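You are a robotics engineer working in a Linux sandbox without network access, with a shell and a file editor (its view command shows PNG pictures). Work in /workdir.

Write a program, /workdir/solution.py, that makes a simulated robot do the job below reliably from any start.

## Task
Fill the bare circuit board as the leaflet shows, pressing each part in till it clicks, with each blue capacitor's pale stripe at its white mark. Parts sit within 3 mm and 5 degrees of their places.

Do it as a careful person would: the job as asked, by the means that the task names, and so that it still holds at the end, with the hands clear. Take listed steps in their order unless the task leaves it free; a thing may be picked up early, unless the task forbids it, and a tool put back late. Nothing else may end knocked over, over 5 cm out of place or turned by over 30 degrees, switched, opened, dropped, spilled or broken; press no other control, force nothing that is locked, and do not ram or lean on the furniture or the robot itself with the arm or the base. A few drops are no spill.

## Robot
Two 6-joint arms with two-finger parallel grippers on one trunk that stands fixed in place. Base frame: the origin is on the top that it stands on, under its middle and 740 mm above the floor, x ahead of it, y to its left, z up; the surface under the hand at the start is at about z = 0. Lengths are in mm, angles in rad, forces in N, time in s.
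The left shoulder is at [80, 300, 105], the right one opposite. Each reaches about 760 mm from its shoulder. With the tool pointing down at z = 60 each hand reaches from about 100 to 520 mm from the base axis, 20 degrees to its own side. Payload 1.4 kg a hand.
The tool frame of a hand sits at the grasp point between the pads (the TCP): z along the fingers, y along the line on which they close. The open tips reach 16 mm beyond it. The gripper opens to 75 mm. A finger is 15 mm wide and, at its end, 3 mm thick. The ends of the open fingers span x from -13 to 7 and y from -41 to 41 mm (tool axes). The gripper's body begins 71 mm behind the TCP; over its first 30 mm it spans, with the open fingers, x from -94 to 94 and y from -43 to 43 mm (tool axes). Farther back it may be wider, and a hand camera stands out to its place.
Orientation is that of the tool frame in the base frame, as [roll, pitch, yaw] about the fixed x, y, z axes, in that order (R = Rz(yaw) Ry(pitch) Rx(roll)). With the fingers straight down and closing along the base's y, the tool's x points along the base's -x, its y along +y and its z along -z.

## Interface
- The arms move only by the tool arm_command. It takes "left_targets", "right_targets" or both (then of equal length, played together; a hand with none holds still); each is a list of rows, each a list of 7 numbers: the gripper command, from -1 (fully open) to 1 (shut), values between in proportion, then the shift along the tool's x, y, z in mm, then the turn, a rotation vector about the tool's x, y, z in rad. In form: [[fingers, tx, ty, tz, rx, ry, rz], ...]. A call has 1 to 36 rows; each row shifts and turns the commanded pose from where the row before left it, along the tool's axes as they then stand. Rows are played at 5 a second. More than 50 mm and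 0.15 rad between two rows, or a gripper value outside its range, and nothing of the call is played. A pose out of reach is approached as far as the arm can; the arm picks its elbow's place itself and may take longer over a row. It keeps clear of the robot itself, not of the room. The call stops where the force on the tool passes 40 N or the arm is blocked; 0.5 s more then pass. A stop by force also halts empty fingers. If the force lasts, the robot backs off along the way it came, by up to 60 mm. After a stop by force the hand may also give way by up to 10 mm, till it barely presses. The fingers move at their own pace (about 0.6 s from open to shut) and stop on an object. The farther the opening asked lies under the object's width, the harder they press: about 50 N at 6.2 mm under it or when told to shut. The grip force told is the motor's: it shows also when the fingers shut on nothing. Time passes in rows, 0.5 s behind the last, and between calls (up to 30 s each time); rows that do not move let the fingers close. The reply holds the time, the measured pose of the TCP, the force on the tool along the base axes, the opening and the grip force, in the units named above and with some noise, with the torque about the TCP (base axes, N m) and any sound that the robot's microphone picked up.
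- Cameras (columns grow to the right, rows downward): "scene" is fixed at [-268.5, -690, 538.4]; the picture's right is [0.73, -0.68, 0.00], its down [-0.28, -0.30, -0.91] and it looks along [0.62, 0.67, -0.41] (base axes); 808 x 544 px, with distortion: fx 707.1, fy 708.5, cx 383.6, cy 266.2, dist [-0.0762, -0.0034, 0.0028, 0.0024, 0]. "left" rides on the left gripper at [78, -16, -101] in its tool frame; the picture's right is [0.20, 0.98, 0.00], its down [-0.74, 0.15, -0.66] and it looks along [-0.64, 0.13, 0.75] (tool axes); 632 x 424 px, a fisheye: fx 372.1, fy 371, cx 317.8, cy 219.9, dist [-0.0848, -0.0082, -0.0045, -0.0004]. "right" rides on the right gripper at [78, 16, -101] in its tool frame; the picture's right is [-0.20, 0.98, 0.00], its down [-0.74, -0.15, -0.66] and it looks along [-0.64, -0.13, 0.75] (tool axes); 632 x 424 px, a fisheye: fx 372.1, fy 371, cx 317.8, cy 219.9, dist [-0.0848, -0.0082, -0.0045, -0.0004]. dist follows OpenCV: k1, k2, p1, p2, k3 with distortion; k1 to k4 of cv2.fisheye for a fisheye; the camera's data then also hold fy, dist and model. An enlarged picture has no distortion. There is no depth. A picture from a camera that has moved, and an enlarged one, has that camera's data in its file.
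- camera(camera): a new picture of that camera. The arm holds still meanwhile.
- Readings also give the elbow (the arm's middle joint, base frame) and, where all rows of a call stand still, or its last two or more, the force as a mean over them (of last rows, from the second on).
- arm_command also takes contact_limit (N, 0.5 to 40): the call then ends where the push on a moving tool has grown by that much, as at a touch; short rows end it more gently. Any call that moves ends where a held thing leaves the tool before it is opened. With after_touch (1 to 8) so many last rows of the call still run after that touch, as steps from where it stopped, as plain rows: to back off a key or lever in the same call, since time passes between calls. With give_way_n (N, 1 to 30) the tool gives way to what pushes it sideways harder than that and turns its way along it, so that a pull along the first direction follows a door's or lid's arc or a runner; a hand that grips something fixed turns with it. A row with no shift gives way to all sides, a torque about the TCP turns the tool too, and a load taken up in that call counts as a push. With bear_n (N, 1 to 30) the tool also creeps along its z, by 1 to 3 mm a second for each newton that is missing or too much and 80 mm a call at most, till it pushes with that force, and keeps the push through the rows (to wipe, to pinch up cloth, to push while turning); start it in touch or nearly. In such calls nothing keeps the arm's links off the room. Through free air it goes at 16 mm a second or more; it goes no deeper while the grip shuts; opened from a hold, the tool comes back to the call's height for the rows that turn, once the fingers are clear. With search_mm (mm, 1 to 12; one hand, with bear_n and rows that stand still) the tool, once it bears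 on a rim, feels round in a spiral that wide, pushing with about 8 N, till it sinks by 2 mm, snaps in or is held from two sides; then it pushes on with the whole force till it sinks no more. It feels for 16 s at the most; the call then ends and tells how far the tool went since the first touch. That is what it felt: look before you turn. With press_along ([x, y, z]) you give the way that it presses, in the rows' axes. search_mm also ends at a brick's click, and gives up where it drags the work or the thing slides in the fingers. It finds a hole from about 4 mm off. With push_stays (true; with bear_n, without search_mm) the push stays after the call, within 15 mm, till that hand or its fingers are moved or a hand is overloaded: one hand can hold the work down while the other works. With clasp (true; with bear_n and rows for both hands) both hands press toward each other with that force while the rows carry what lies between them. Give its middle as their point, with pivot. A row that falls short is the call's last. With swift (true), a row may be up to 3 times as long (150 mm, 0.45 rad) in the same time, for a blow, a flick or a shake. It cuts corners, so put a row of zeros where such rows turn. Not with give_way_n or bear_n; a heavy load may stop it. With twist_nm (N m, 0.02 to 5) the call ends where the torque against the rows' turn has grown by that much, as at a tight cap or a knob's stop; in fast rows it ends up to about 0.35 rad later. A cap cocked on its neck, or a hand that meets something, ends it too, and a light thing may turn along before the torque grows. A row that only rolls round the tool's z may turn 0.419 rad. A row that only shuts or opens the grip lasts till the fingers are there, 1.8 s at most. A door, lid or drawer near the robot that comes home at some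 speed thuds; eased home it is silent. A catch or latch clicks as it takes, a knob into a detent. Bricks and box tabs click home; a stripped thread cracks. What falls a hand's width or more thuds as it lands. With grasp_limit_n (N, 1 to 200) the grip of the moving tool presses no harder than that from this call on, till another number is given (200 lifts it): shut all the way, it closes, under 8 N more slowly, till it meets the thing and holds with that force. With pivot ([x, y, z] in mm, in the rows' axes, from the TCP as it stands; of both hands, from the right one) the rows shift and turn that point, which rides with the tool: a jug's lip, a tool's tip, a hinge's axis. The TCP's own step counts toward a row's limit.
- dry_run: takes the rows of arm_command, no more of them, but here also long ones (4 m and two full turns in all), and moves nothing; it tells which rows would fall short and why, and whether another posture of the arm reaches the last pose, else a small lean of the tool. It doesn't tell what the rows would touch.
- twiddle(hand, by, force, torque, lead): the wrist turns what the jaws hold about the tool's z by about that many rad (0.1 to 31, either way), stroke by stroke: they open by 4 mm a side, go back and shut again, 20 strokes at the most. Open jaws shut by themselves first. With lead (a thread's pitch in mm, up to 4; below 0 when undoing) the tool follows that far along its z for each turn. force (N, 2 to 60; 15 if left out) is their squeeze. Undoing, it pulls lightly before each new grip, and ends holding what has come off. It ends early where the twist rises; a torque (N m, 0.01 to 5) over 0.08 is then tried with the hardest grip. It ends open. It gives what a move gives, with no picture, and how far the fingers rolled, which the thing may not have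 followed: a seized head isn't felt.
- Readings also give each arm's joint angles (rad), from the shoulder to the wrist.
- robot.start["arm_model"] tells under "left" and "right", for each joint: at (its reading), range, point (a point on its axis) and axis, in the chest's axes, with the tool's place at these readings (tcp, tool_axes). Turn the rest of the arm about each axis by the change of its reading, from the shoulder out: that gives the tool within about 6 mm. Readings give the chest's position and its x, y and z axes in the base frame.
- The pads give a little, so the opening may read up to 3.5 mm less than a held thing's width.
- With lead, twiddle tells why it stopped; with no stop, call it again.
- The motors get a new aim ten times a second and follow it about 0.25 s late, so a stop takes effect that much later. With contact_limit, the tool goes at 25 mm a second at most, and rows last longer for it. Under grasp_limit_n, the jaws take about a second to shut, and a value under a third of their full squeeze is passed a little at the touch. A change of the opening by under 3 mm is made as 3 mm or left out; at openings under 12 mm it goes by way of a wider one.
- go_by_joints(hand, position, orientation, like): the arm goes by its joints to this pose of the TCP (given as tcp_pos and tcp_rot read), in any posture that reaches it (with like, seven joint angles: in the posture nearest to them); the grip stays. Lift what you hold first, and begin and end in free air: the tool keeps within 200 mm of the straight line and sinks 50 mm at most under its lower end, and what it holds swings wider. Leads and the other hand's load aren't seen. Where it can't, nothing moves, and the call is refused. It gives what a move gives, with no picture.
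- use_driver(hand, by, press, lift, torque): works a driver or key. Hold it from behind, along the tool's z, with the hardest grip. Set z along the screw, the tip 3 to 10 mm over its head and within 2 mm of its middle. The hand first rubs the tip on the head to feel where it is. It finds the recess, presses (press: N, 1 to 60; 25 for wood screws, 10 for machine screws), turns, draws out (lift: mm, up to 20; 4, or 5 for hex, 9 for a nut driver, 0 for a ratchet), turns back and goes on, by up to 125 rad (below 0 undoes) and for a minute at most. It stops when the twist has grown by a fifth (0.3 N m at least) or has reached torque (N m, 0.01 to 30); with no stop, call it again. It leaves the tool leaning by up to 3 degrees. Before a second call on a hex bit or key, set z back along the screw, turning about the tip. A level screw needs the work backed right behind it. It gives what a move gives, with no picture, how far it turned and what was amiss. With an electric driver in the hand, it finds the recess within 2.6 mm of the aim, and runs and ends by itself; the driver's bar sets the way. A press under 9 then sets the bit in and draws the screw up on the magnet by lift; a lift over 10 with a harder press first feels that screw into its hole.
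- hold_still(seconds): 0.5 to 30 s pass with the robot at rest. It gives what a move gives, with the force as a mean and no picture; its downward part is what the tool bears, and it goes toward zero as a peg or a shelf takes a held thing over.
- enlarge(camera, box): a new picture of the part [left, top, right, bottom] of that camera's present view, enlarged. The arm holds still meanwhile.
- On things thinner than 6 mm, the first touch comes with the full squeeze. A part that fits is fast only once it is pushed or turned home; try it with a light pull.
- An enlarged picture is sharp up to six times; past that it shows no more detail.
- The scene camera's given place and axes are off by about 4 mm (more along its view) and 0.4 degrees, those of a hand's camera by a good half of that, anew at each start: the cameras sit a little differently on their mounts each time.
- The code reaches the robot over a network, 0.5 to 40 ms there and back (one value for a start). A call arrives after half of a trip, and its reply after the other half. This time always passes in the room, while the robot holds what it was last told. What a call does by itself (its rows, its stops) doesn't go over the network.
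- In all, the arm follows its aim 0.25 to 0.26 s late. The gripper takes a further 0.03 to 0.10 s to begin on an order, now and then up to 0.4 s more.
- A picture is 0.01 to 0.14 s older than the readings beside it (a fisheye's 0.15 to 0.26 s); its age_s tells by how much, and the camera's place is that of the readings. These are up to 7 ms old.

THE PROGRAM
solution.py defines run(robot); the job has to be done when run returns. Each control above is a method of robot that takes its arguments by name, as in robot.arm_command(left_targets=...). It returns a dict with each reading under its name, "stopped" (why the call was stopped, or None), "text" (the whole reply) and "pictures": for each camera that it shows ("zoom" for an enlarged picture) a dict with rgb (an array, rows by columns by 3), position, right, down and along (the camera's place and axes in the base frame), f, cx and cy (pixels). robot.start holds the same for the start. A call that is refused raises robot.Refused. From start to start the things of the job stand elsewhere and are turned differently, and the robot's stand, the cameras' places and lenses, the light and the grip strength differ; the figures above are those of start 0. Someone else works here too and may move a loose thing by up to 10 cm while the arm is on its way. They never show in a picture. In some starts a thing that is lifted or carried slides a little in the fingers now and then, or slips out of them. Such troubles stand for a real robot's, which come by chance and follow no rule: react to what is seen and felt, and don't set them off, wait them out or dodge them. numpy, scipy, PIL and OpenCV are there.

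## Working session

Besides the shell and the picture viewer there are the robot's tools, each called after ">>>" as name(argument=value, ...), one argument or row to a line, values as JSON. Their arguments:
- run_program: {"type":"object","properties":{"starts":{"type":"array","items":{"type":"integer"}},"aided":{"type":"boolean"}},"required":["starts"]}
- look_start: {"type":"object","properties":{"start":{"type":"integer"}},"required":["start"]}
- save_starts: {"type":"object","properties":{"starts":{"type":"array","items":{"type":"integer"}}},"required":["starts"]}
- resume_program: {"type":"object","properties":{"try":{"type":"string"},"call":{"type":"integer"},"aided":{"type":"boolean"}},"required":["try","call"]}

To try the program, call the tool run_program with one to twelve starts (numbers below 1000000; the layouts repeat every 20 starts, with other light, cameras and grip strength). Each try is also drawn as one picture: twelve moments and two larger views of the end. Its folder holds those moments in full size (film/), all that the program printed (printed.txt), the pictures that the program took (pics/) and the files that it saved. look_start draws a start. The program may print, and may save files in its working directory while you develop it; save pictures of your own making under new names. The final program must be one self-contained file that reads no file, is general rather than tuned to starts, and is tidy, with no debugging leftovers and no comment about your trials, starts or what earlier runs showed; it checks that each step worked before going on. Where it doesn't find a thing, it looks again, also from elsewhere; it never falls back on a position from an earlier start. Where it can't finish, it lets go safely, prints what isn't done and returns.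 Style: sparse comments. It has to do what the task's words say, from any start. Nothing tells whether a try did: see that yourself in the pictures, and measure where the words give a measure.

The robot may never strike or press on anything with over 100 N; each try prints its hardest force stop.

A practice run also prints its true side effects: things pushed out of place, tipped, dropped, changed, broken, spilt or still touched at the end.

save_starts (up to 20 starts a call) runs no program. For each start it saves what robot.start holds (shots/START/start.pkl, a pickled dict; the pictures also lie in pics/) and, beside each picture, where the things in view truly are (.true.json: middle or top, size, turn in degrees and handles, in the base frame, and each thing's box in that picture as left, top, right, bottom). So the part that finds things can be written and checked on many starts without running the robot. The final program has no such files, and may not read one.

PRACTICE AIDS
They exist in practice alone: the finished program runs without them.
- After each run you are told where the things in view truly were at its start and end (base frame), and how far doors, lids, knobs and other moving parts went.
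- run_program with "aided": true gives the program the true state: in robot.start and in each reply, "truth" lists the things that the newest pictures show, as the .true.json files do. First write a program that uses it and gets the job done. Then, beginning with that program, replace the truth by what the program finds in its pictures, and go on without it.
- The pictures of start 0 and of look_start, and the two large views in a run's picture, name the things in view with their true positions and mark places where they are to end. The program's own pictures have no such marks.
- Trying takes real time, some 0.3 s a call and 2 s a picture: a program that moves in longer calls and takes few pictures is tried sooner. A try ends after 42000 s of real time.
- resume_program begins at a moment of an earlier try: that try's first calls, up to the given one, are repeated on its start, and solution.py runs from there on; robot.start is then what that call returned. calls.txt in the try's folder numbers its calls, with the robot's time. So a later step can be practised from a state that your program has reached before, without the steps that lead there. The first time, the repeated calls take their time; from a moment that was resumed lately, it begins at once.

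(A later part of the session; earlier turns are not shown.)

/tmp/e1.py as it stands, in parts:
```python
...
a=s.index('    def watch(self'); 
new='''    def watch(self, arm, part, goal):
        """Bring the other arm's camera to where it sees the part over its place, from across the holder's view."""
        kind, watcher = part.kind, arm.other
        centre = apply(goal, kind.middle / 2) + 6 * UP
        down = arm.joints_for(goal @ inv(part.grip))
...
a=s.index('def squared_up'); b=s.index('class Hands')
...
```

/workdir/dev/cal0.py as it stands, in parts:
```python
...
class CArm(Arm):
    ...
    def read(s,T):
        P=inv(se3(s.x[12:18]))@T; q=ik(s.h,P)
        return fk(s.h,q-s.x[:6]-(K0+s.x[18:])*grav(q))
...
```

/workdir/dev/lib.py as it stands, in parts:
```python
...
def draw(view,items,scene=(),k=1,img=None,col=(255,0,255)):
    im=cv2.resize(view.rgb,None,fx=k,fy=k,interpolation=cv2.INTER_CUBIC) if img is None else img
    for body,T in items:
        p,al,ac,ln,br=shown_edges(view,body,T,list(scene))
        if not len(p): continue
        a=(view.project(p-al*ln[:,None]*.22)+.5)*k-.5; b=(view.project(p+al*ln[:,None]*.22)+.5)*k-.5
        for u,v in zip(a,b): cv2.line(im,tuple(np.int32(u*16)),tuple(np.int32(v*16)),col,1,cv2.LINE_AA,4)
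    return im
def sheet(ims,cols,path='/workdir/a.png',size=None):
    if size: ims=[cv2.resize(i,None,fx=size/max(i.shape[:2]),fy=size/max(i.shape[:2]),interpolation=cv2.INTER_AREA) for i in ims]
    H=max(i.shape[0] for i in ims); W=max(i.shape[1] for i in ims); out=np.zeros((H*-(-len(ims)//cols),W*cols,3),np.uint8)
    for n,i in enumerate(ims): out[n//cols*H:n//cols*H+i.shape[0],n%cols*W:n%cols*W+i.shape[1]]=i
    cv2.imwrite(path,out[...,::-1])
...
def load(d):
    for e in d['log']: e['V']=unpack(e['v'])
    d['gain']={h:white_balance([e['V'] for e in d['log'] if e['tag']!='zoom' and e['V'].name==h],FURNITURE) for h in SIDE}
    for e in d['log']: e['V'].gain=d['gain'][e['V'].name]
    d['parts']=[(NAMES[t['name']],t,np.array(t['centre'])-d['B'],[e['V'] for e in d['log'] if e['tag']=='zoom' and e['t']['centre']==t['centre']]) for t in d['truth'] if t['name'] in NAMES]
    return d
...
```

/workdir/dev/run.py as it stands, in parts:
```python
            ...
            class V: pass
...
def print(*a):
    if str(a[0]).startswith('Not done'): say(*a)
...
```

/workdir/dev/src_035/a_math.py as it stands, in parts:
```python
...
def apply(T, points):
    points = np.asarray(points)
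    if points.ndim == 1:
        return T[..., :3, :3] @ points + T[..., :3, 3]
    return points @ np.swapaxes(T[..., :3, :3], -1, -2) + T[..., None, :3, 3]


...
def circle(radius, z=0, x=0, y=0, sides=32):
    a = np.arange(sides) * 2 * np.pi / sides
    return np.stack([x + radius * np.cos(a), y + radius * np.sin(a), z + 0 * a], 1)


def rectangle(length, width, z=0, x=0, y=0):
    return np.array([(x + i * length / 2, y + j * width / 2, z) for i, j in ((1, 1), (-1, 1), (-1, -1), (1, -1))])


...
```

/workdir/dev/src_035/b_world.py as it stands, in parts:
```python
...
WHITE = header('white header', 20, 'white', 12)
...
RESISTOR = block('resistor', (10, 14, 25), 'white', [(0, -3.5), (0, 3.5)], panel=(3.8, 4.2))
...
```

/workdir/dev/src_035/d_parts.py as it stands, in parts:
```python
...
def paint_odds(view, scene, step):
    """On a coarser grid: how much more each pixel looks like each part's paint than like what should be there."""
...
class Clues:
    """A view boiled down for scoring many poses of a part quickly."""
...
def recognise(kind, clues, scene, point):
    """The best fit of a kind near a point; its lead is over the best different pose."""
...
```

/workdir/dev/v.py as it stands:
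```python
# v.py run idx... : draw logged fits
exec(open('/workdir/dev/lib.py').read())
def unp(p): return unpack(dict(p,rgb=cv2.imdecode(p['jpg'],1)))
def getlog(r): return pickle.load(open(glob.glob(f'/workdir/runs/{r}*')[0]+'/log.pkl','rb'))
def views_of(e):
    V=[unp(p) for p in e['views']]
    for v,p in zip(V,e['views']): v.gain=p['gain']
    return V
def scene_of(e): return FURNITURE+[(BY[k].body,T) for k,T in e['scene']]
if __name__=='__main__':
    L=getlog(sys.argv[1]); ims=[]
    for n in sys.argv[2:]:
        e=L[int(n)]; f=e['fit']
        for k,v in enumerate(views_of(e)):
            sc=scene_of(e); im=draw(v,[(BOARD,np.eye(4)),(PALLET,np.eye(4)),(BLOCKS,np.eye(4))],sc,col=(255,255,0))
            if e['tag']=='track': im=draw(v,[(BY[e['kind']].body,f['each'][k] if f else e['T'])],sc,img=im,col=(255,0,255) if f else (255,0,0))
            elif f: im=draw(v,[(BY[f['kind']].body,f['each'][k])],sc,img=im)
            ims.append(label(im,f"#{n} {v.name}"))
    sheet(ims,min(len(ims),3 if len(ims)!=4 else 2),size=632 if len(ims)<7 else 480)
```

View /workdir/runs/035_start108/film.png

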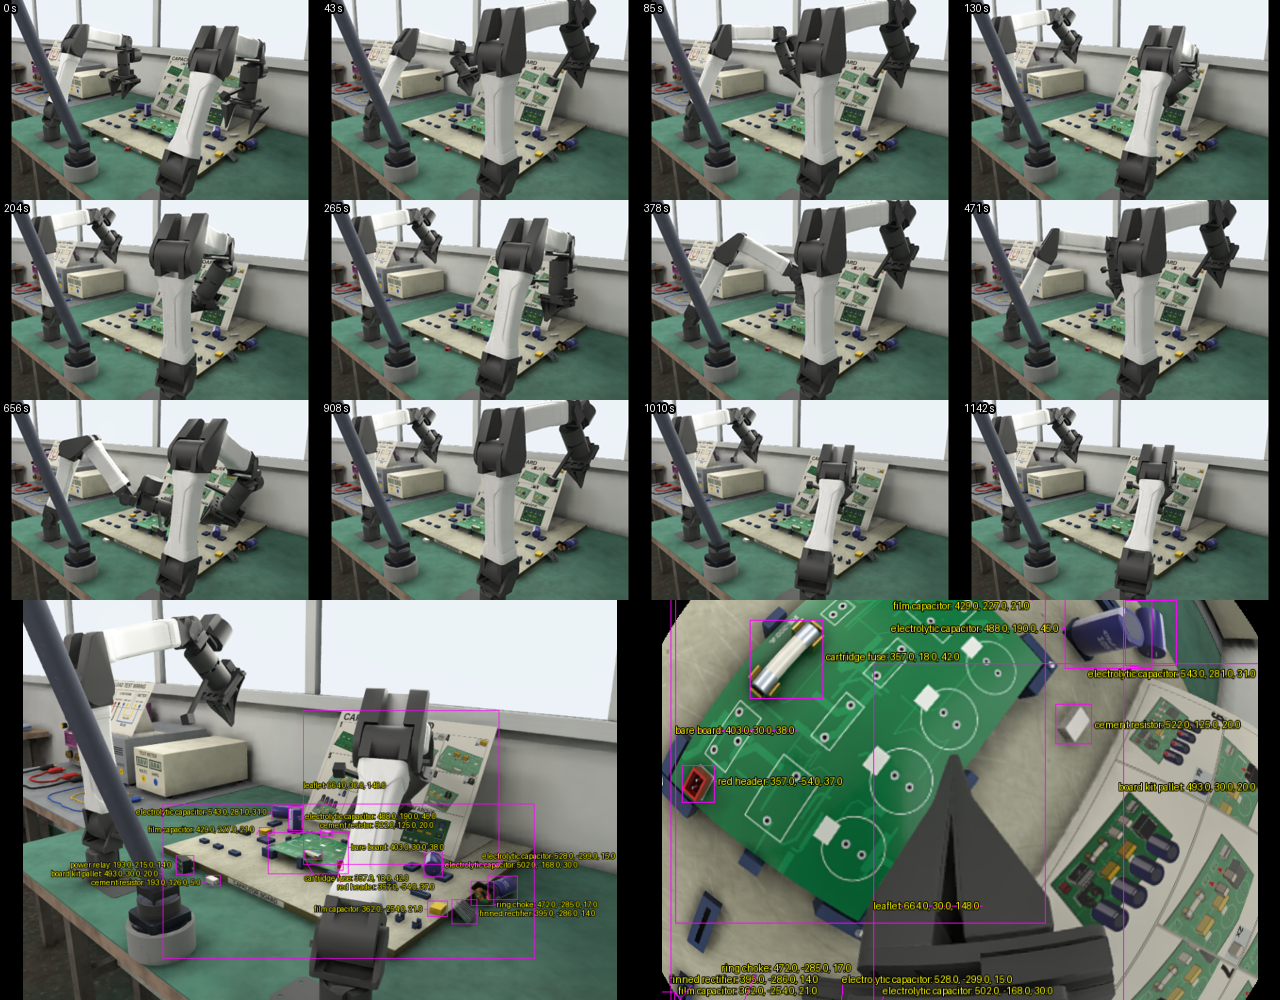

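```bash
cd /workdir && cat > dev/dist.py <<'E'
import json,glob,numpy as np,cv2
im=np.full((1000,900,3),255,np.uint8)
def P(x,y): return int(450-y),int(550-x)
cv2.rectangle(im,P(-190,300),P(370,-300),(0,0,0),1); cv2.rectangle(im,P(-65,95),P(65,-95),(0,150,0),1); cv2.rectangle(im,P(164,210),P(357,-210),(150,0,0),1)
allp=[]
for s in range(20):
    seen={}
    for f in glob.glob(f'shots/{s}/pics/*.true.json'):
        d=json.load(open(f)); items=d if isinstance(d,list) else d.get('things',d)
        for t in items: seen[(t['name'],tuple(t['centre']))]=t
    B=[np.array(k[1]) for k in seen if k[0]=='bare board'][0]*(1,1,0)
    n=0
    for (name,c),t in seen.items():
        if name in('bare board','board kit pallet','leaflet'): continue
        p=np.array(c)-B; n+=1; allp.append((s,name,*p,*c))
        col={'white header':(255,0,255),'red header':(0,0,255)}.get(name,(120,120,120))
        cv2.circle(im,P(*p[:2]),4,col,-1)
        if s==8: cv2.circle(im,P(*p[:2]),9,(255,0,0),2)
    print(s,B[:2],n,end='; ')
cv2.imwrite('a.png',im)
A=np.array([a[2:] for a in allp]); print(A.min(0),A.max(0))
E
python dev/dist.py
```

```text
0 [353. -70.] 14; 1 [353. -70.] 14; 2 [ 403. -120.] 14; 3 [403. -20.] 14; 4 [403. -20.] 14; 5 [ 353. -120.] 14; 6 [353.  30.] 14; 7 [403. -20.] 14; 8 [403.  30.] 13; 9 [403.  30.] 14; 10 [403. -70.] 14; 11 [403. -20.] 14; 12 [403. -20.] 14; 13 [353. -70.] 14; 14 [403. -20.] 14; 15 [403. -70.] 14; 16 [403. -20.] 14; 17 [403.  80.] 14; 18 [403. -70.] 13; 19 [403. -20.] 14; [-240. -374.    5.  125. -446.    5.] [196. 329.  45. 599. 359.  45.]
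```

View /workdir/a.png

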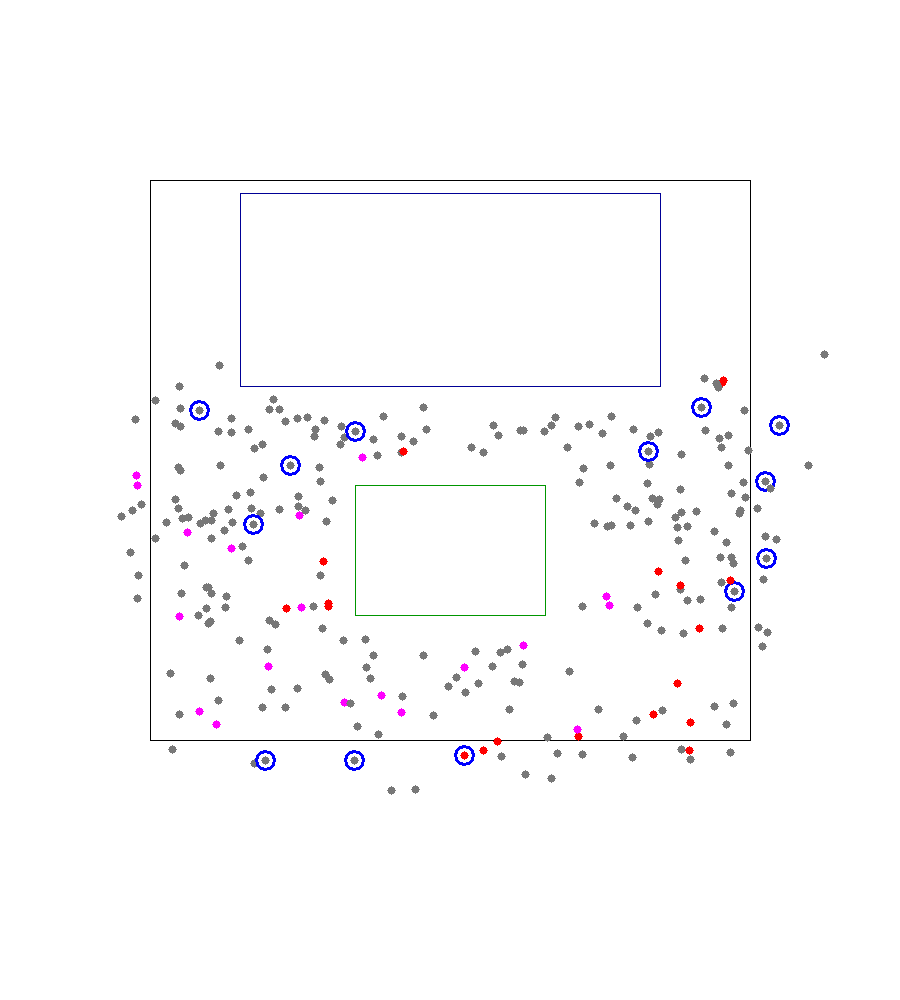

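```bash
cd /workdir && cat mont.py; ls runs/035_start108/pics/*.png | xargs -n1 basename | head -50 | tr '\n' ' '; grep -c . runs/035_start108/calls.txt; grep -n "camera" runs/035_start108/calls.txt | head -70 | cut -c1-60 | tr '\n' ';'
```

```text
import cv2,numpy as np,sys
out=sys.argv[1]; cols=int(sys.argv[2]); fs=sys.argv[3:]
ims=[cv2.imread(f) for f in fs]
h=max(i.shape[0] for i in ims); w=max(i.shape[1] for i in ims)
rows=(len(ims)+cols-1)//cols
M=np.zeros((rows*h,cols*w,3),np.uint8)
for k,i in enumerate(ims):
    r,c=divmod(k,cols); M[r*h:r*h+i.shape[0],c*w:c*w+i.shape[1]]=i
    cv2.putText(M,fs[k].split('/')[-1][:-4],(c*w+3,r*h+14),0,0.45,(0,255,255),1)
cv2.imwrite(out,M)
000_left.png 000_right.png 000_scene.png 008_left.png 010_left.png 013_left.png 017_left.png 021_left.png 024_left.png 026_left.png 030_left.png 034_left.png 037_left.png 039_left.png 041_left.png 044_left.png 046_left.png 049_left.png 051_left.png 054_left.png 056_left.png 059_left.png 062_left.png 066_right.png 068_right.png 072_right.png 074_right.png 077_right.png 079_right.png 082_right.png 084_right.png 088_right.png 090_right.png 093_right.png 096_right.png 099_right.png 101_right.png 104_right.png 106_right.png 108_right.png 111_right.png 113_right.png 117_zoom.png 119_zoom.png 121_zoom.png 123_zoom.png 126_zoom.png 128_zoom.png 130_zoom.png 132_zoom.png 488
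6:6 10.7 s camera;8:8 13.2 s camera;10:10 20.0 s camera;13:13 28.9 s camera;16:16 38.1 s camera;18:18 43.2 s camera;20:20 47.6 s camera;23:23 56.3 s camera;26:26 66.4 s camera;28:28 74.0 s camera;30:30 76.2 s camera;32:32 79.0 s camera;34:34 85.4 s camera;36:36 88.2 s camera;38:38 91.6 s camera;40:40 95.2 s camera;42:42 98.0 s camera;44:44 100.2 s camera;46:46 103.6 s camera;48:48 109.9 s camera;51:51 119.5 s camera;53:53 121.8 s camera;56:56 131.0 s camera;58:58 134.7 s camera;60:60 137.7 s camera;62:62 143.8 s camera;64:64 151.1 s camera;66:66 158.6 s camera;69:69 168.7 s camera;71:71 176.0 s camera;73:73 178.8 s camera;76:76 187.5 s camera;78:78 190.3 s camera;80:80 197.8 s camera;82:82 203.6 s camera;84:84 206.2 s camera;86:86 213.7 s camera;88:88 220.5 s camera;90:90 223.9 s camera;249:249 578.6 s camera;251:251 586.1 s camera;294:294 667.4 s camera;296:296 675.9 s camera;319:319 714.1 s camera;321:321 716.3 s camera;323:323 718.5 s camera;325:325 726.1 s camera;327:327 728.4 s camera;329:329 735.2 s camera;331:331 737.9 s camera;333:333 742.3 s camera;335:335 744.5 s camera;337:337 750.4 s camera;339:339 756.8 s camera;341:341 762.6 s camera;344:344 774.0 s camera;346:346 776.0 s camera;348:348 783.7 s camera;351:351 793.1 s camera;353:353 800.3 s camera;355:355 803.1 s camera;357:357 810.0 s camera;359:359 816.2 s camera;361:361 822.0 s camera;363:363 824.5 s camera;365:365 830.5 s camera;xargs: basename: terminated by signal 13
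```

```bash
cd /workdir/runs/035_start108/pics && python ../../../mont.py ../../../a.png 3 034_left.png 037_left.png 039_left.png 041_left.png 044_left.png 046_left.png 049_left.png 051_left.png 054_left.png 056_left.png 059_left.png 062_left.png
```

```text
(no output)
```

View /workdir/a.png

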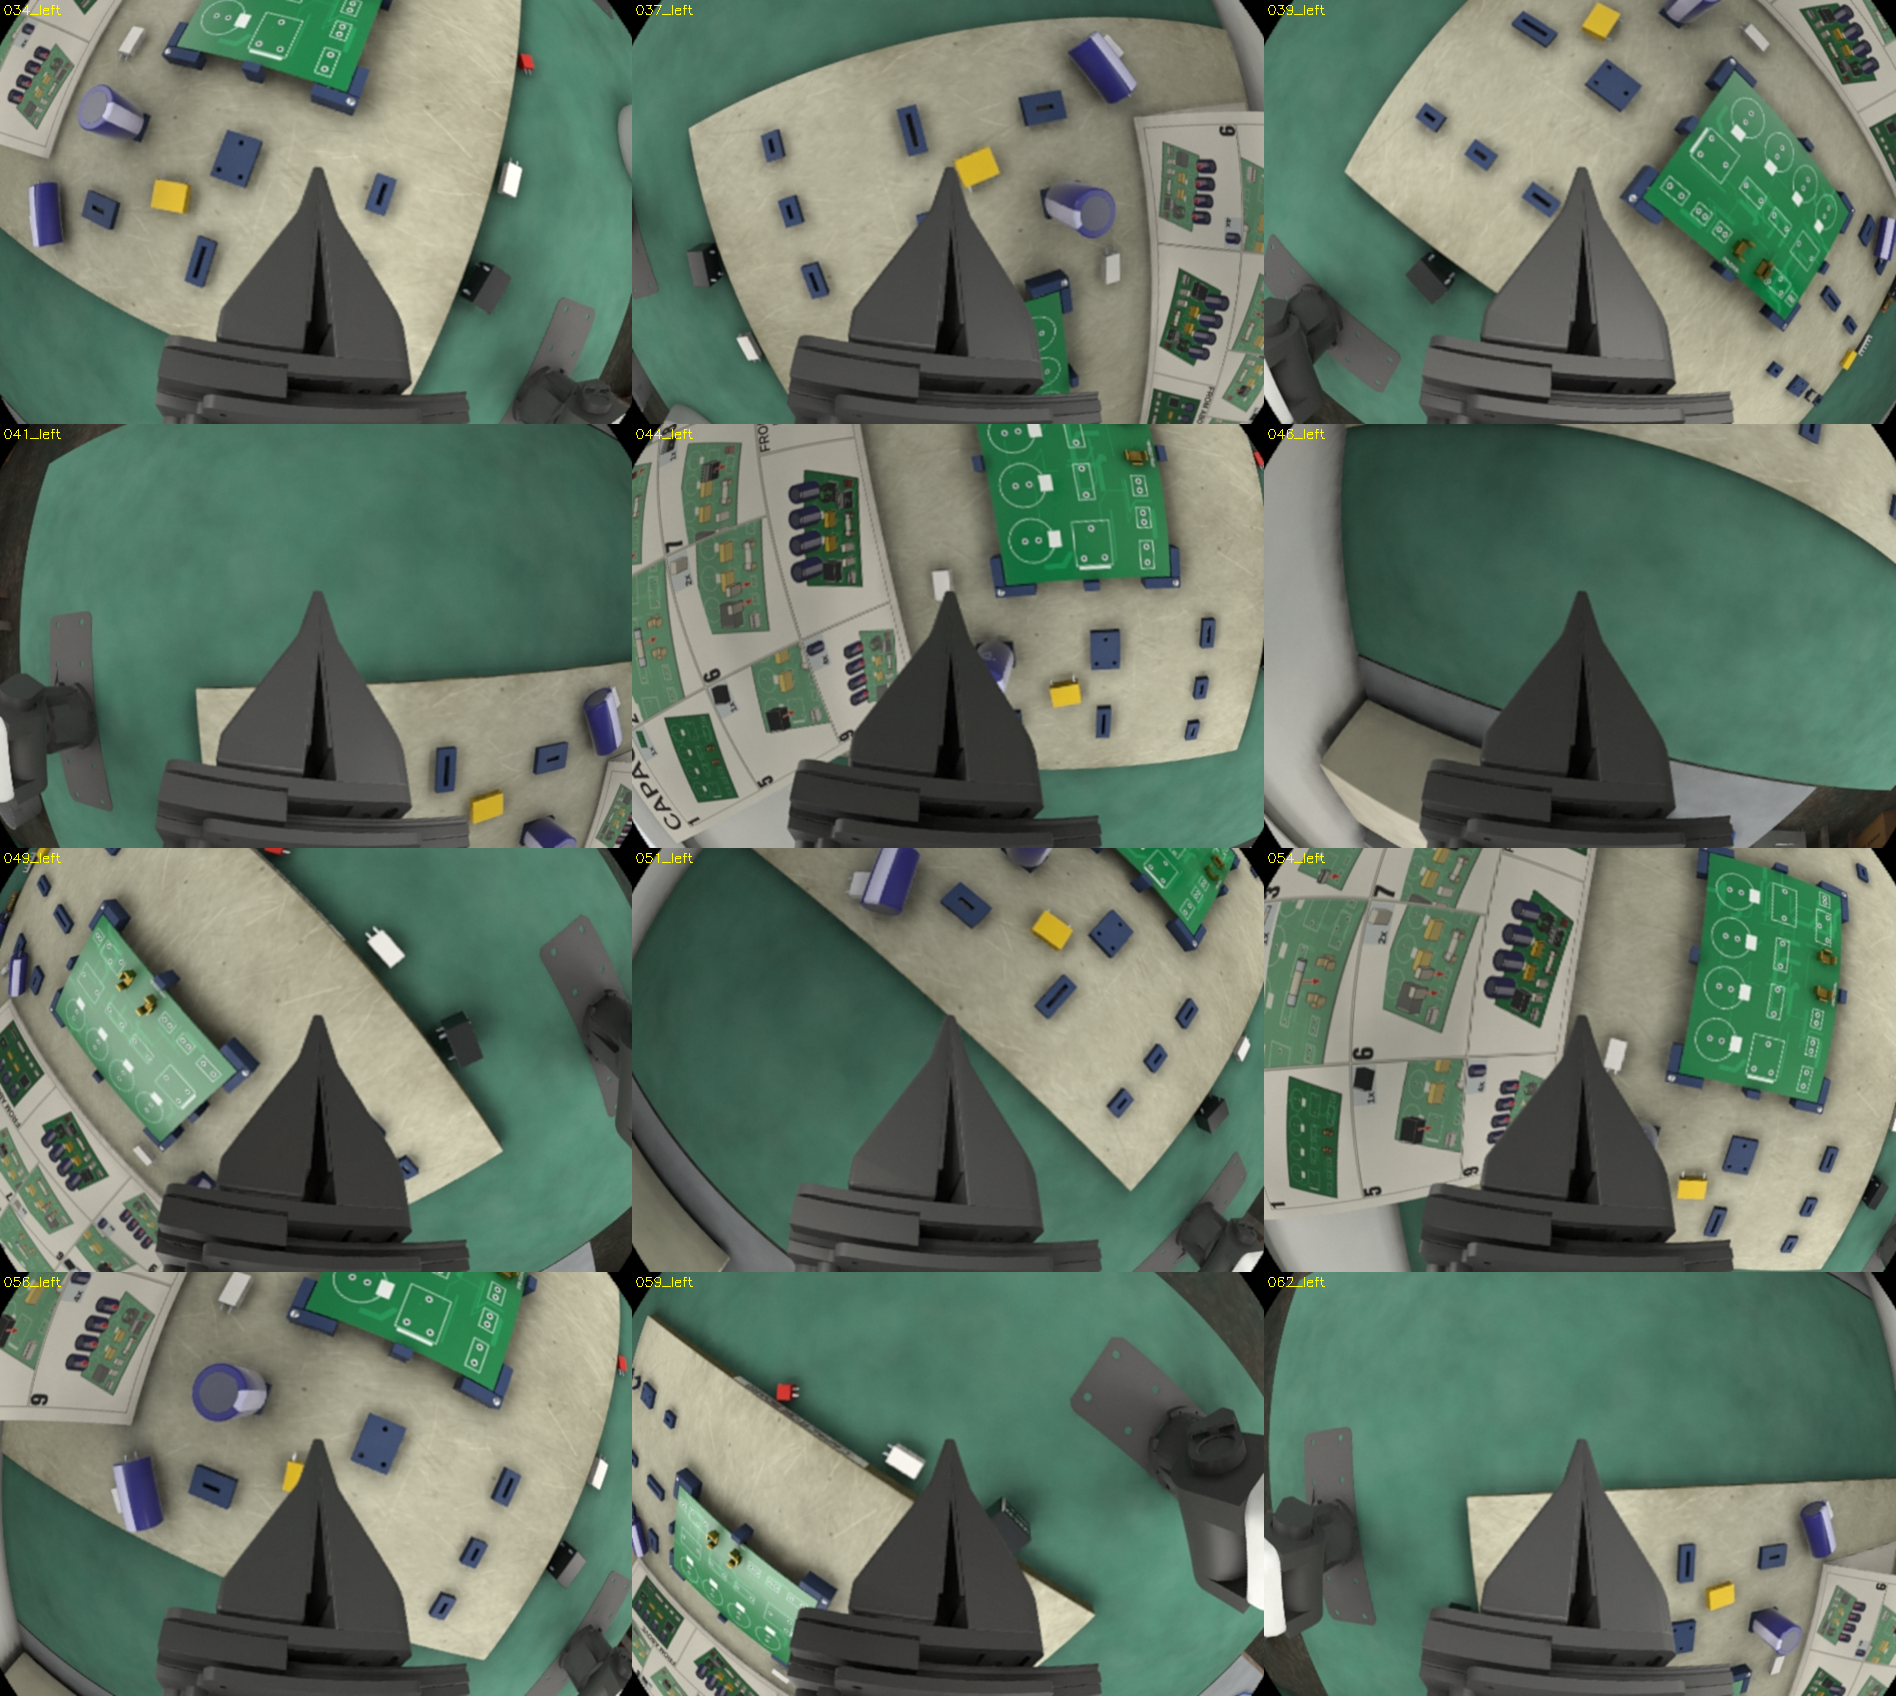

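```bash
cd /workdir && python dev/v.py 035_start108 13 6 && python - <<'E'
__name__='x'; exec(open('/workdir/dev/v.py').read())
L=getlog('035_start108')
for n in (6,13,37):
    e=L[n]; print(n,e['point'],e['kinds'],[v['T'][:3,3] for v in e['views']])
E
```

```text
6 [141. 254.  31.] ['capacitor'] [array([-35.28, 265.7 , 178.95]), array([146.9 , 132.21, 173.41]), array([144.22, 367.05, 259.87])]
13 [165. 272.  21.] ['white header', 'resistor', 'fuse', 'rectifier'] [array([ 74.09, 303.1 , 217.87]), array([147.96,  64.2 , 188.62]), array([ 55.28, 176.49, 195.67])]
37 [162. 269.  21.] ['white header', 'resistor', 'fuse', 'rectifier'] [array([ 47.98, 342.68, 148.48]), array([133.85, 115.81, 151.72]), array([115.76, 241.64, 201.31]), array([161.21, 345.8 , 190.77]), array([106.47, 313.51, 189.46])]
```

View /workdir/a.png

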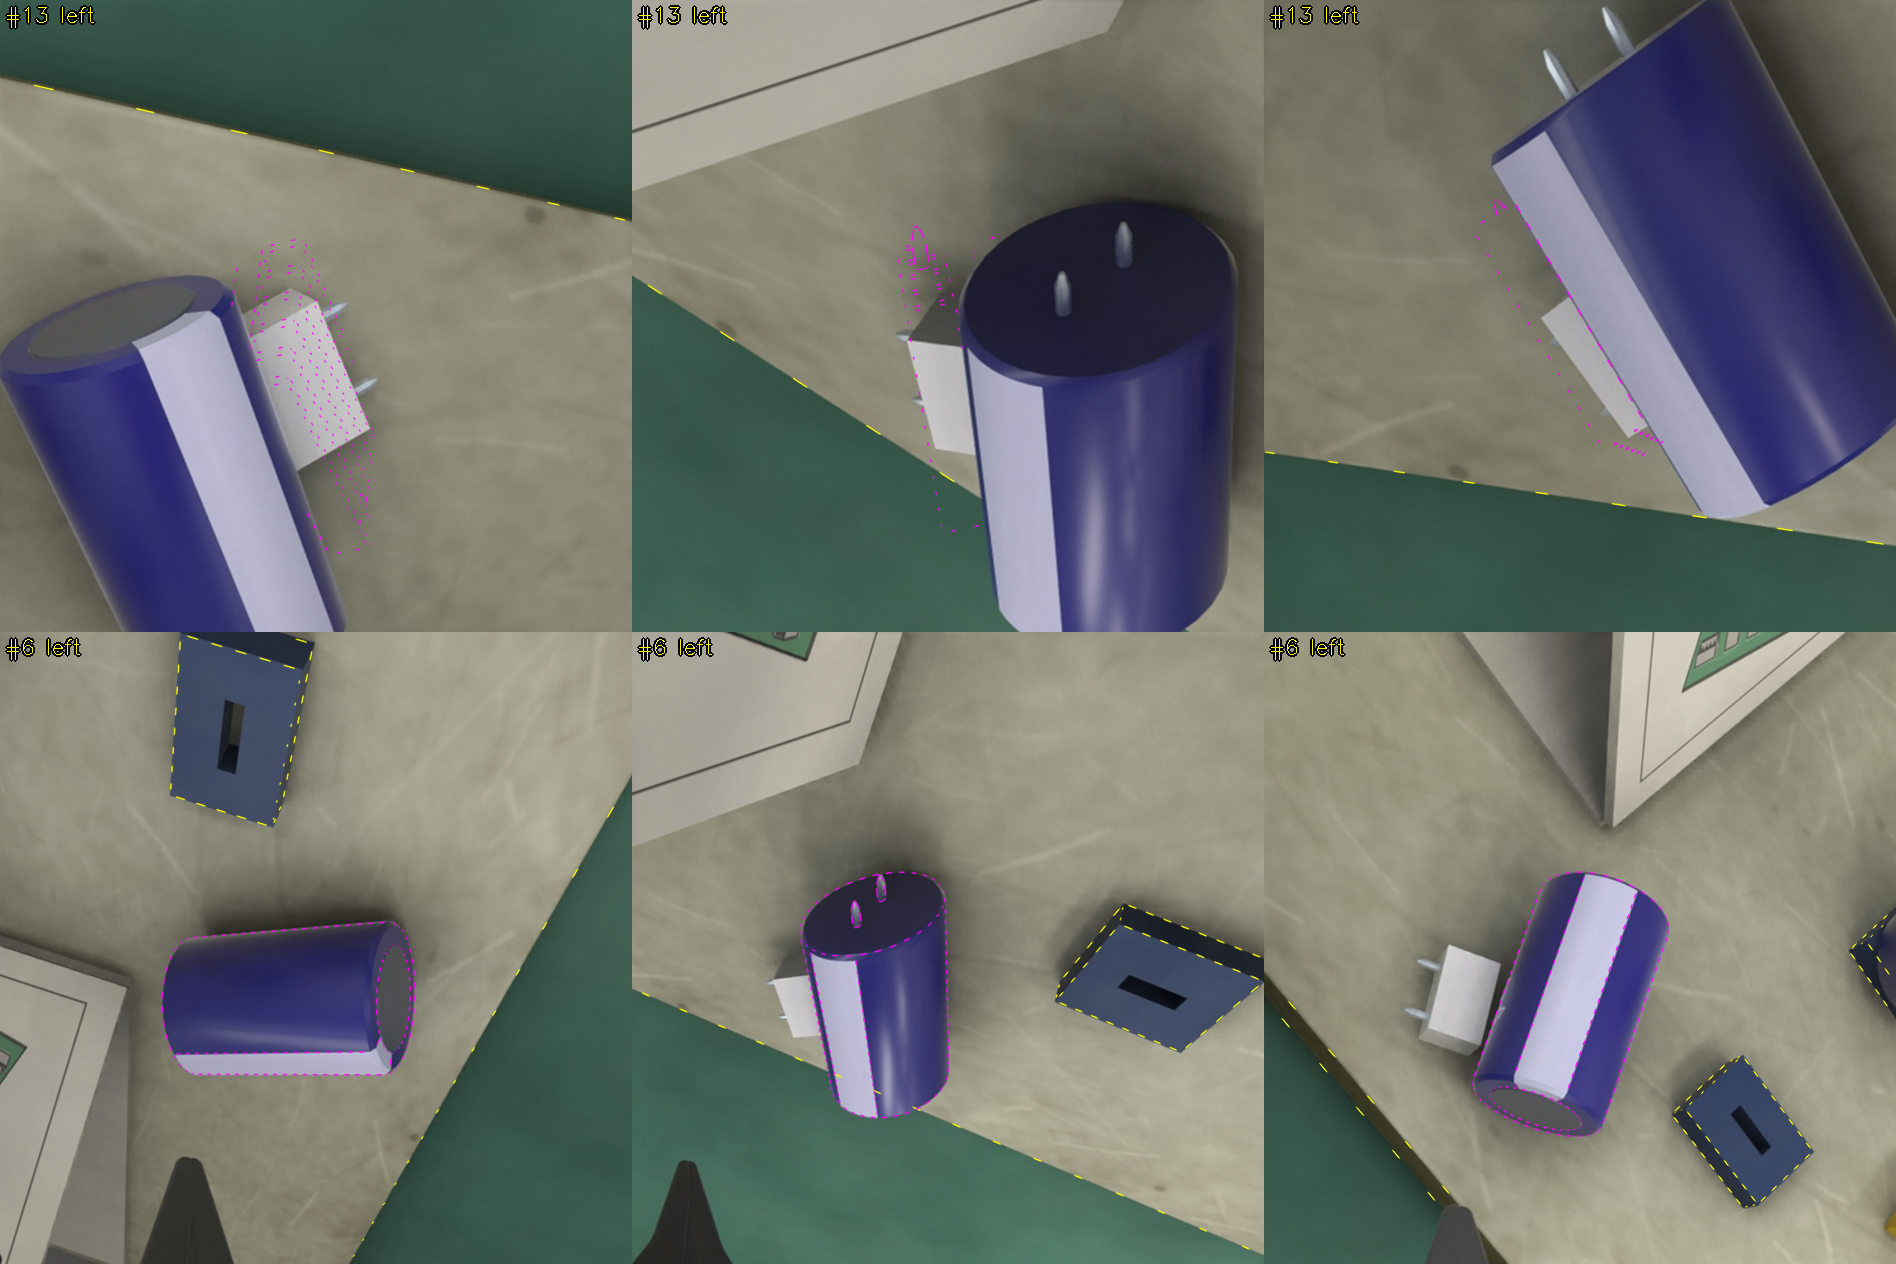

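```bash
cd /workdir && cat > dev/t1.py <<'E'
__name__='x'; exec(open('/workdir/dev/v.py').read())
L=getlog('035_start108'); ims=[]
for n in (13,37):
    e=L[n]; V=views_of(e); sc=scene_of(e); clues=[Clues(v,sc,e['point']) for v in V]
    for rep in range(2):
      for kind in (WHITE,RESISTOR):
        t=time.time(); f=recognise(kind,clues,sc,e['point'])
        print(n,kind.name,f'q{f.quality:.2f} e{f.edges:.2f} c{f.colour:.2f} merit{f.merit:.0f} amiss{f.amiss:.1f} lead{f.lead:.0f}',apply(f.T,kind.middle),f.T[:3,2],f'{time.time()-t:.1f}s')
        if kind is WHITE and rep==0: ims+=[draw(v,[(kind.body,T)],sc) for v,T in zip(V,f.each)][:3]
    o=paint_odds(V[0],sc,2)[0]
    print({p:float(o[p][195,155]) for p in o}, V[0].rgb[390,310]*V[0].gain)
sheet(ims,3,size=480)
E
python dev/t1.py; cat src/b_world.py | sed -n 95,227p
```

```text
13 white header q1.00 e0.74 c0.53 merit120 amiss0.0 lead8 [157.25 269.66  20.47] [0.83 0.56 0.  ] 0.5s
13 resistor q0.58 e0.37 c0.42 merit68 amiss0.0 lead21 [155.19 270.82  21.87] [-0.58  0.81  0.06] 0.5s
13 white header q1.02 e0.78 c0.49 merit126 amiss0.0 lead4 [157.19 269.65  20.51] [ 0.83  0.56 -0.  ] 0.5s
13 resistor q0.37 e0.29 c0.32 merit17 amiss1.7 lead1 [158.05 269.08  20.42] [ 0.44 -0.88  0.16] 0.6s
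{'white': -0.8643381595611572, 'metal': -0.7815356254577637, 'red': -0.9999959468841553, 'yellow': -0.9999832510948181, 'black': -0.9993652105331421, 'coil': -0.9999629855155945, 'blue': -0.9999409914016724, 'stripe': -0.9985476136207581, 'grey': -0.9983413219451904} [179.83 176.25 177.59]
37 white header q0.94 e0.70 c0.47 merit294 amiss0.0 lead58 [157.08 269.78  20.35] [-0.83 -0.56 -0.  ] 0.8s
37 resistor q0.38 e0.25 c0.27 merit55 amiss0.0 lead23 [155.24 271.    21.59] [-0.56  0.83  0.04] 0.9s
37 white header q0.93 e0.70 c0.46 merit296 amiss0.0 lead60 [157.08 269.78  20.35] [-0.83 -0.56 -0.  ] 0.8s
37 resistor q0.33 e0.23 c0.27 merit40 amiss0.7 lead14 [155.9  270.87  19.76] [-0.53  0.84 -0.13] 0.9s
{'white': 0.9069609642028809, 'metal': 0.7343002557754517, 'red': -0.9999175667762756, 'yellow': -0.9998170733451843, 'black': -0.9062530994415283, 'coil': -0.9995762705802917, 'blue': -0.9887345433235168, 'stripe': -0.5677111744880676, 'grey': -0.04132724553346634} [171.31 167.81 169.13]
                          rectangle(*kind.size[:2] + 2 * grow, BOARD_TOP, x, y), bright))
        for px, py in kind.pins:
            loops += [(circle(r, BOARD_TOP, x + px, y + py, 10), bright) for r, bright in ((2.3, .55), (1.2, -.55))]
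    return loops + [(rectangle(9, 12, BOARD_TOP, 24, y), 4.5) for y in CAPACITOR_ROW]


def fixture():
    solids = []
    for i, j in grid((1, -1), (1, -1)):
        solids += [box((65.5 * i, 73.5 * i), (73 * j, 103.5 * j), (PALLET_TOP, 37), 'navy'),
                   box((43 * i, 65.5 * i), (95.5 * j, 103.5 * j), (PALLET_TOP, 37), 'navy')]
    for i in (1, -1):
        solids += [box((66 * i, 72 * i), 12, (PALLET_TOP, 39), 'navy'), box(12, (96.5 * i, 102.5 * i), (PALLET_TOP, 39), 'navy')]
    return solids


BOARD = Body([box(130, 190, (BOARD_TOP - 3, BOARD_TOP), 'board')],
             [mark for loop, bright in silkscreen() for mark in outline(loop, UP, bright)], 4)
FIXTURE = Body(fixture(), step=4)
CLIPS = Body([box((-52.5, -39.5), (y - 4.5, y + 4.5), (BOARD_TOP, 45), 'brass', 0) for y in (-27.5, 3.5)])
PALLET = Body([box((-190, 370), 600, (0, PALLET_TOP), 'pallet')], step=4)
BLOCKS = Body([box((x - a / 2, x + a / 2), (y - b / 2, y + b / 2), (PALLET_TOP + .7, 23), 'navy') for x, y, a, b in NESTS]
              + [box((-117.5, -102.5), (y - 4, y + 4), (PALLET_TOP, 28), 'navy', 0) for y in (-257, -287)], step=4)
TENT = Body([Solid([(x, y, z) for x, z in ((164.5, 15), (261, 280), (360, 15)) for y in (-210, 210)], 'other', 0)])
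MAT = Body([box(2400, 2400, (-20, 0), 'mat', 0)])
FURNITURE = [(body, np.eye(4)) for body in (PALLET, MAT, BOARD, FIXTURE, CLIPS, BLOCKS, TENT)]
GROUND = FURNITURE[:2]
LANDMARKS = [(body, np.eye(4)) for body in (BOARD, FIXTURE, PALLET, BLOCKS)]


# ---------------------------------------------------------------- the robot's build

SIDE = {'left': 1, 'right': -1}
LOW = np.array([-2.58, -1.535, .035, -1.535, -1.535, -2.059])
HIGH = np.array([2.58, 2.059, 3.054, 1.535, 1.535, 2.059])
WRIST_TO_TCP = np.array([44, 0, 166.3])
FLIP = turn(Y, np.pi)
TIP = 16.
FINGER_SECTIONS = [(TIP, -7.5, 3), (-14, -32, 6.5), (-36, -50, 13.5), (-56, -99, 22), (-71, -99, 22)]


def link_frames(q):
    """Shoulder, upper arm, forearm, wrist and tool frames, from the arm's foot."""
    q = np.moveaxis(q, -1, 0)
    shoulder = turn(Z, q[0]) @ shift(20)
    upper = shoulder @ turn(Y, q[1])
    fore = upper @ shift(z=264) @ turn(Y, q[2] - np.pi / 2)
    wrist = fore @ shift(245, 0, 60) @ turn(Y, q[3] - np.pi / 2)
    tool = wrist @ shift(z=-74) @ turn(X, q[4]) @ turn(Z, q[5]) @ FLIP @ shift(*WRIST_TO_TCP)
    return shoulder, upper, fore, wrist, tool


def forward(q):
    return link_frames(q)[-1]


def backward(T):
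    """Joint angles for tool poses given from the arm's foot; nan where out of reach."""
    x, y, z = np.moveaxis(apply(T, -WRIST_TO_TCP), -1, 0)
    swing = np.arctan2(y, x)
    M = turn(Z, -swing) @ T @ FLIP
    pitch = np.arctan2(M[..., 0, 2], M[..., 2, 2])
    r, z = np.hypot(x, y) - 20 + 74 * np.sin(pitch), z + 74 * np.cos(pitch)
    span = np.hypot(r, z)
    cosine = (264 ** 2 + span ** 2 - 245 ** 2 - 60 ** 2) / (2 * 264 * span)
    lift = np.arctan2(r, z) - np.arccos(np.where(np.abs(cosine) < 1, cosine, np.nan))
    fore = np.arctan2(264 * np.cos(lift) - z, r - 264 * np.sin(lift)) + np.arctan2(60, 245)
    return np.stack([swing, lift, fore - lift + np.pi / 2, pitch - fore + np.pi / 2,
                     np.arcsin(np.clip(-M[..., 1, 2], -1, 1)), np.arctan2(M[..., 1, 0], M[..., 1, 1])], -1)


def jacobian(q, point=np.zeros(3)):
    """Motion of a point of the tool, and the tool's turn, for each joint."""
    T = forward(q)
    return twist_at(apply(T, point), forward(q + 1e-5 * np.eye(6)) @ inv(T)).T / 1e-5


@np.errstate(invalid='ignore')
def joint_rates(q, twist):
    """The joints' changes for a small motion of the tool about the arm's foot; the arm's plane is the complex plane."""
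    swing, lift, elbow, wrist, lean, _ = np.moveaxis(q, -1, 0)
    pitch = np.exp(-1j * (lift + elbow + wrist - np.pi))
    upper, fore, hand = 264j * np.exp(-1j * lift), (245j - 60) * np.exp(-1j * (lift + elbow)), -74j * pitch
    centre = 20 + upper + fore + hand
    move, spin = ((twist[..., k] + 1j * twist[..., k + 1]) * np.exp(-1j * swing) for k in (0, 3))
    yaw = (spin.real * centre.imag - move.imag) / centre.real
    tilt = (spin.real + 1j * yaw) / pitch
    roll = tilt.imag / np.cos(lean)
    nod = spin.imag + np.sin(lean) * roll
    rest = 1j * move.real - twist[..., Z] + spin.imag * centre - nod * hand
    first, second = (rest / fore).imag / (upper / fore).imag, (rest / upper).imag / (fore / upper).imag
    return np.stack([twist[..., 5] - yaw, first, second - first, nod - second, tilt.real, roll], -1)


def slack(q):
    return np.nan_to_num(np.minimum(q - LOW, HIGH - q).min(-1), nan=-9)


def finger_section(z):
    zs, backs, thicknesses = np.array(FINGER_SECTIONS)[::-1].T
    return np.interp(z, zs, backs), np.interp(z, zs, thicknesses)


def finger_points():
    points = []
    for z, step in ((16, 2.5), (14, 20), (12, 6), (10, 20), (7.5, 6), (5, 30), (2, 7), (-2, 30), (-7, 8), (-14, 9), (-24, 12), (-36, 16),
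                    (-46, 20), (-56, 25)):
        back, thickness = finger_section(z)
        points += [(x, y, z) for x in np.linspace(back, 6.5, int((6.5 - back) / step) + 2) for y in (0, thickness)]
    return np.array(points)


FINGER = Body([Solid([(x, y, z) for z, back, thickness in pair for x in (back, 6.5) for y in (0, thickness)], 'robot')
               for pair in zip(FINGER_SECTIONS, FINGER_SECTIONS[1:])])
FINGERS = {1: FINGER, -1: Body([Solid(s.corners * [1, -1, 1], 'robot') for s in FINGER.solids])}
FINGER_POINTS = finger_points()
RAILS = Body([box((-99, 8), 98, (-92, -70), 'robot')])
LINKS = [Body([box(84, 84, (-105, 45), 'robot')]), Body([box(80, 84, (0, 305), 'robot')]),
         Body([box((-42, 285), 76, (0, 100), 'robot')]), Body([box((-42, 78), 76, (-108, 40), 'robot')])]
LINK_BALLS = [np.zeros((0, 3)), grid([0], [0], [80, 140, 200, 264]), grid([0, 60, 120, 180, 245], [0], [55]),
              grid([0, 40], [0], [-74, -30])]


def palm(camera):
    """The gripper's body with its camera, as solids and as balls."""
    lens = camera[:3, 3] - 10 * camera[:3, 2]
    strut = np.linspace((-16, lens[Y] / 2, -122), lens + (0, 0, -8), 7)
    body = Body([*RAILS.solids, lathe([(31, -170), (31, -90)], 'robot', shift(-44), 10),
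                 Solid(np.concatenate([grid(*[(-7, 7)] * 3) + end for end in strut[[0, -1]]]), 'robot'),
                 Solid(apply(camera, grid((-17, 17), (-17, 17), (-30, -1))), 'robot')])
    balls = [(*p, 13) for p in grid(np.linspace(-89, -2, 6), np.linspace(-39, 39, 5), [-81])]
    balls += [(-44, 0, z, 34) for z in (-105, -135)] + [(*p, 10) for p in strut] + [(*lens, 25)]
    return body, np.array(balls)
```

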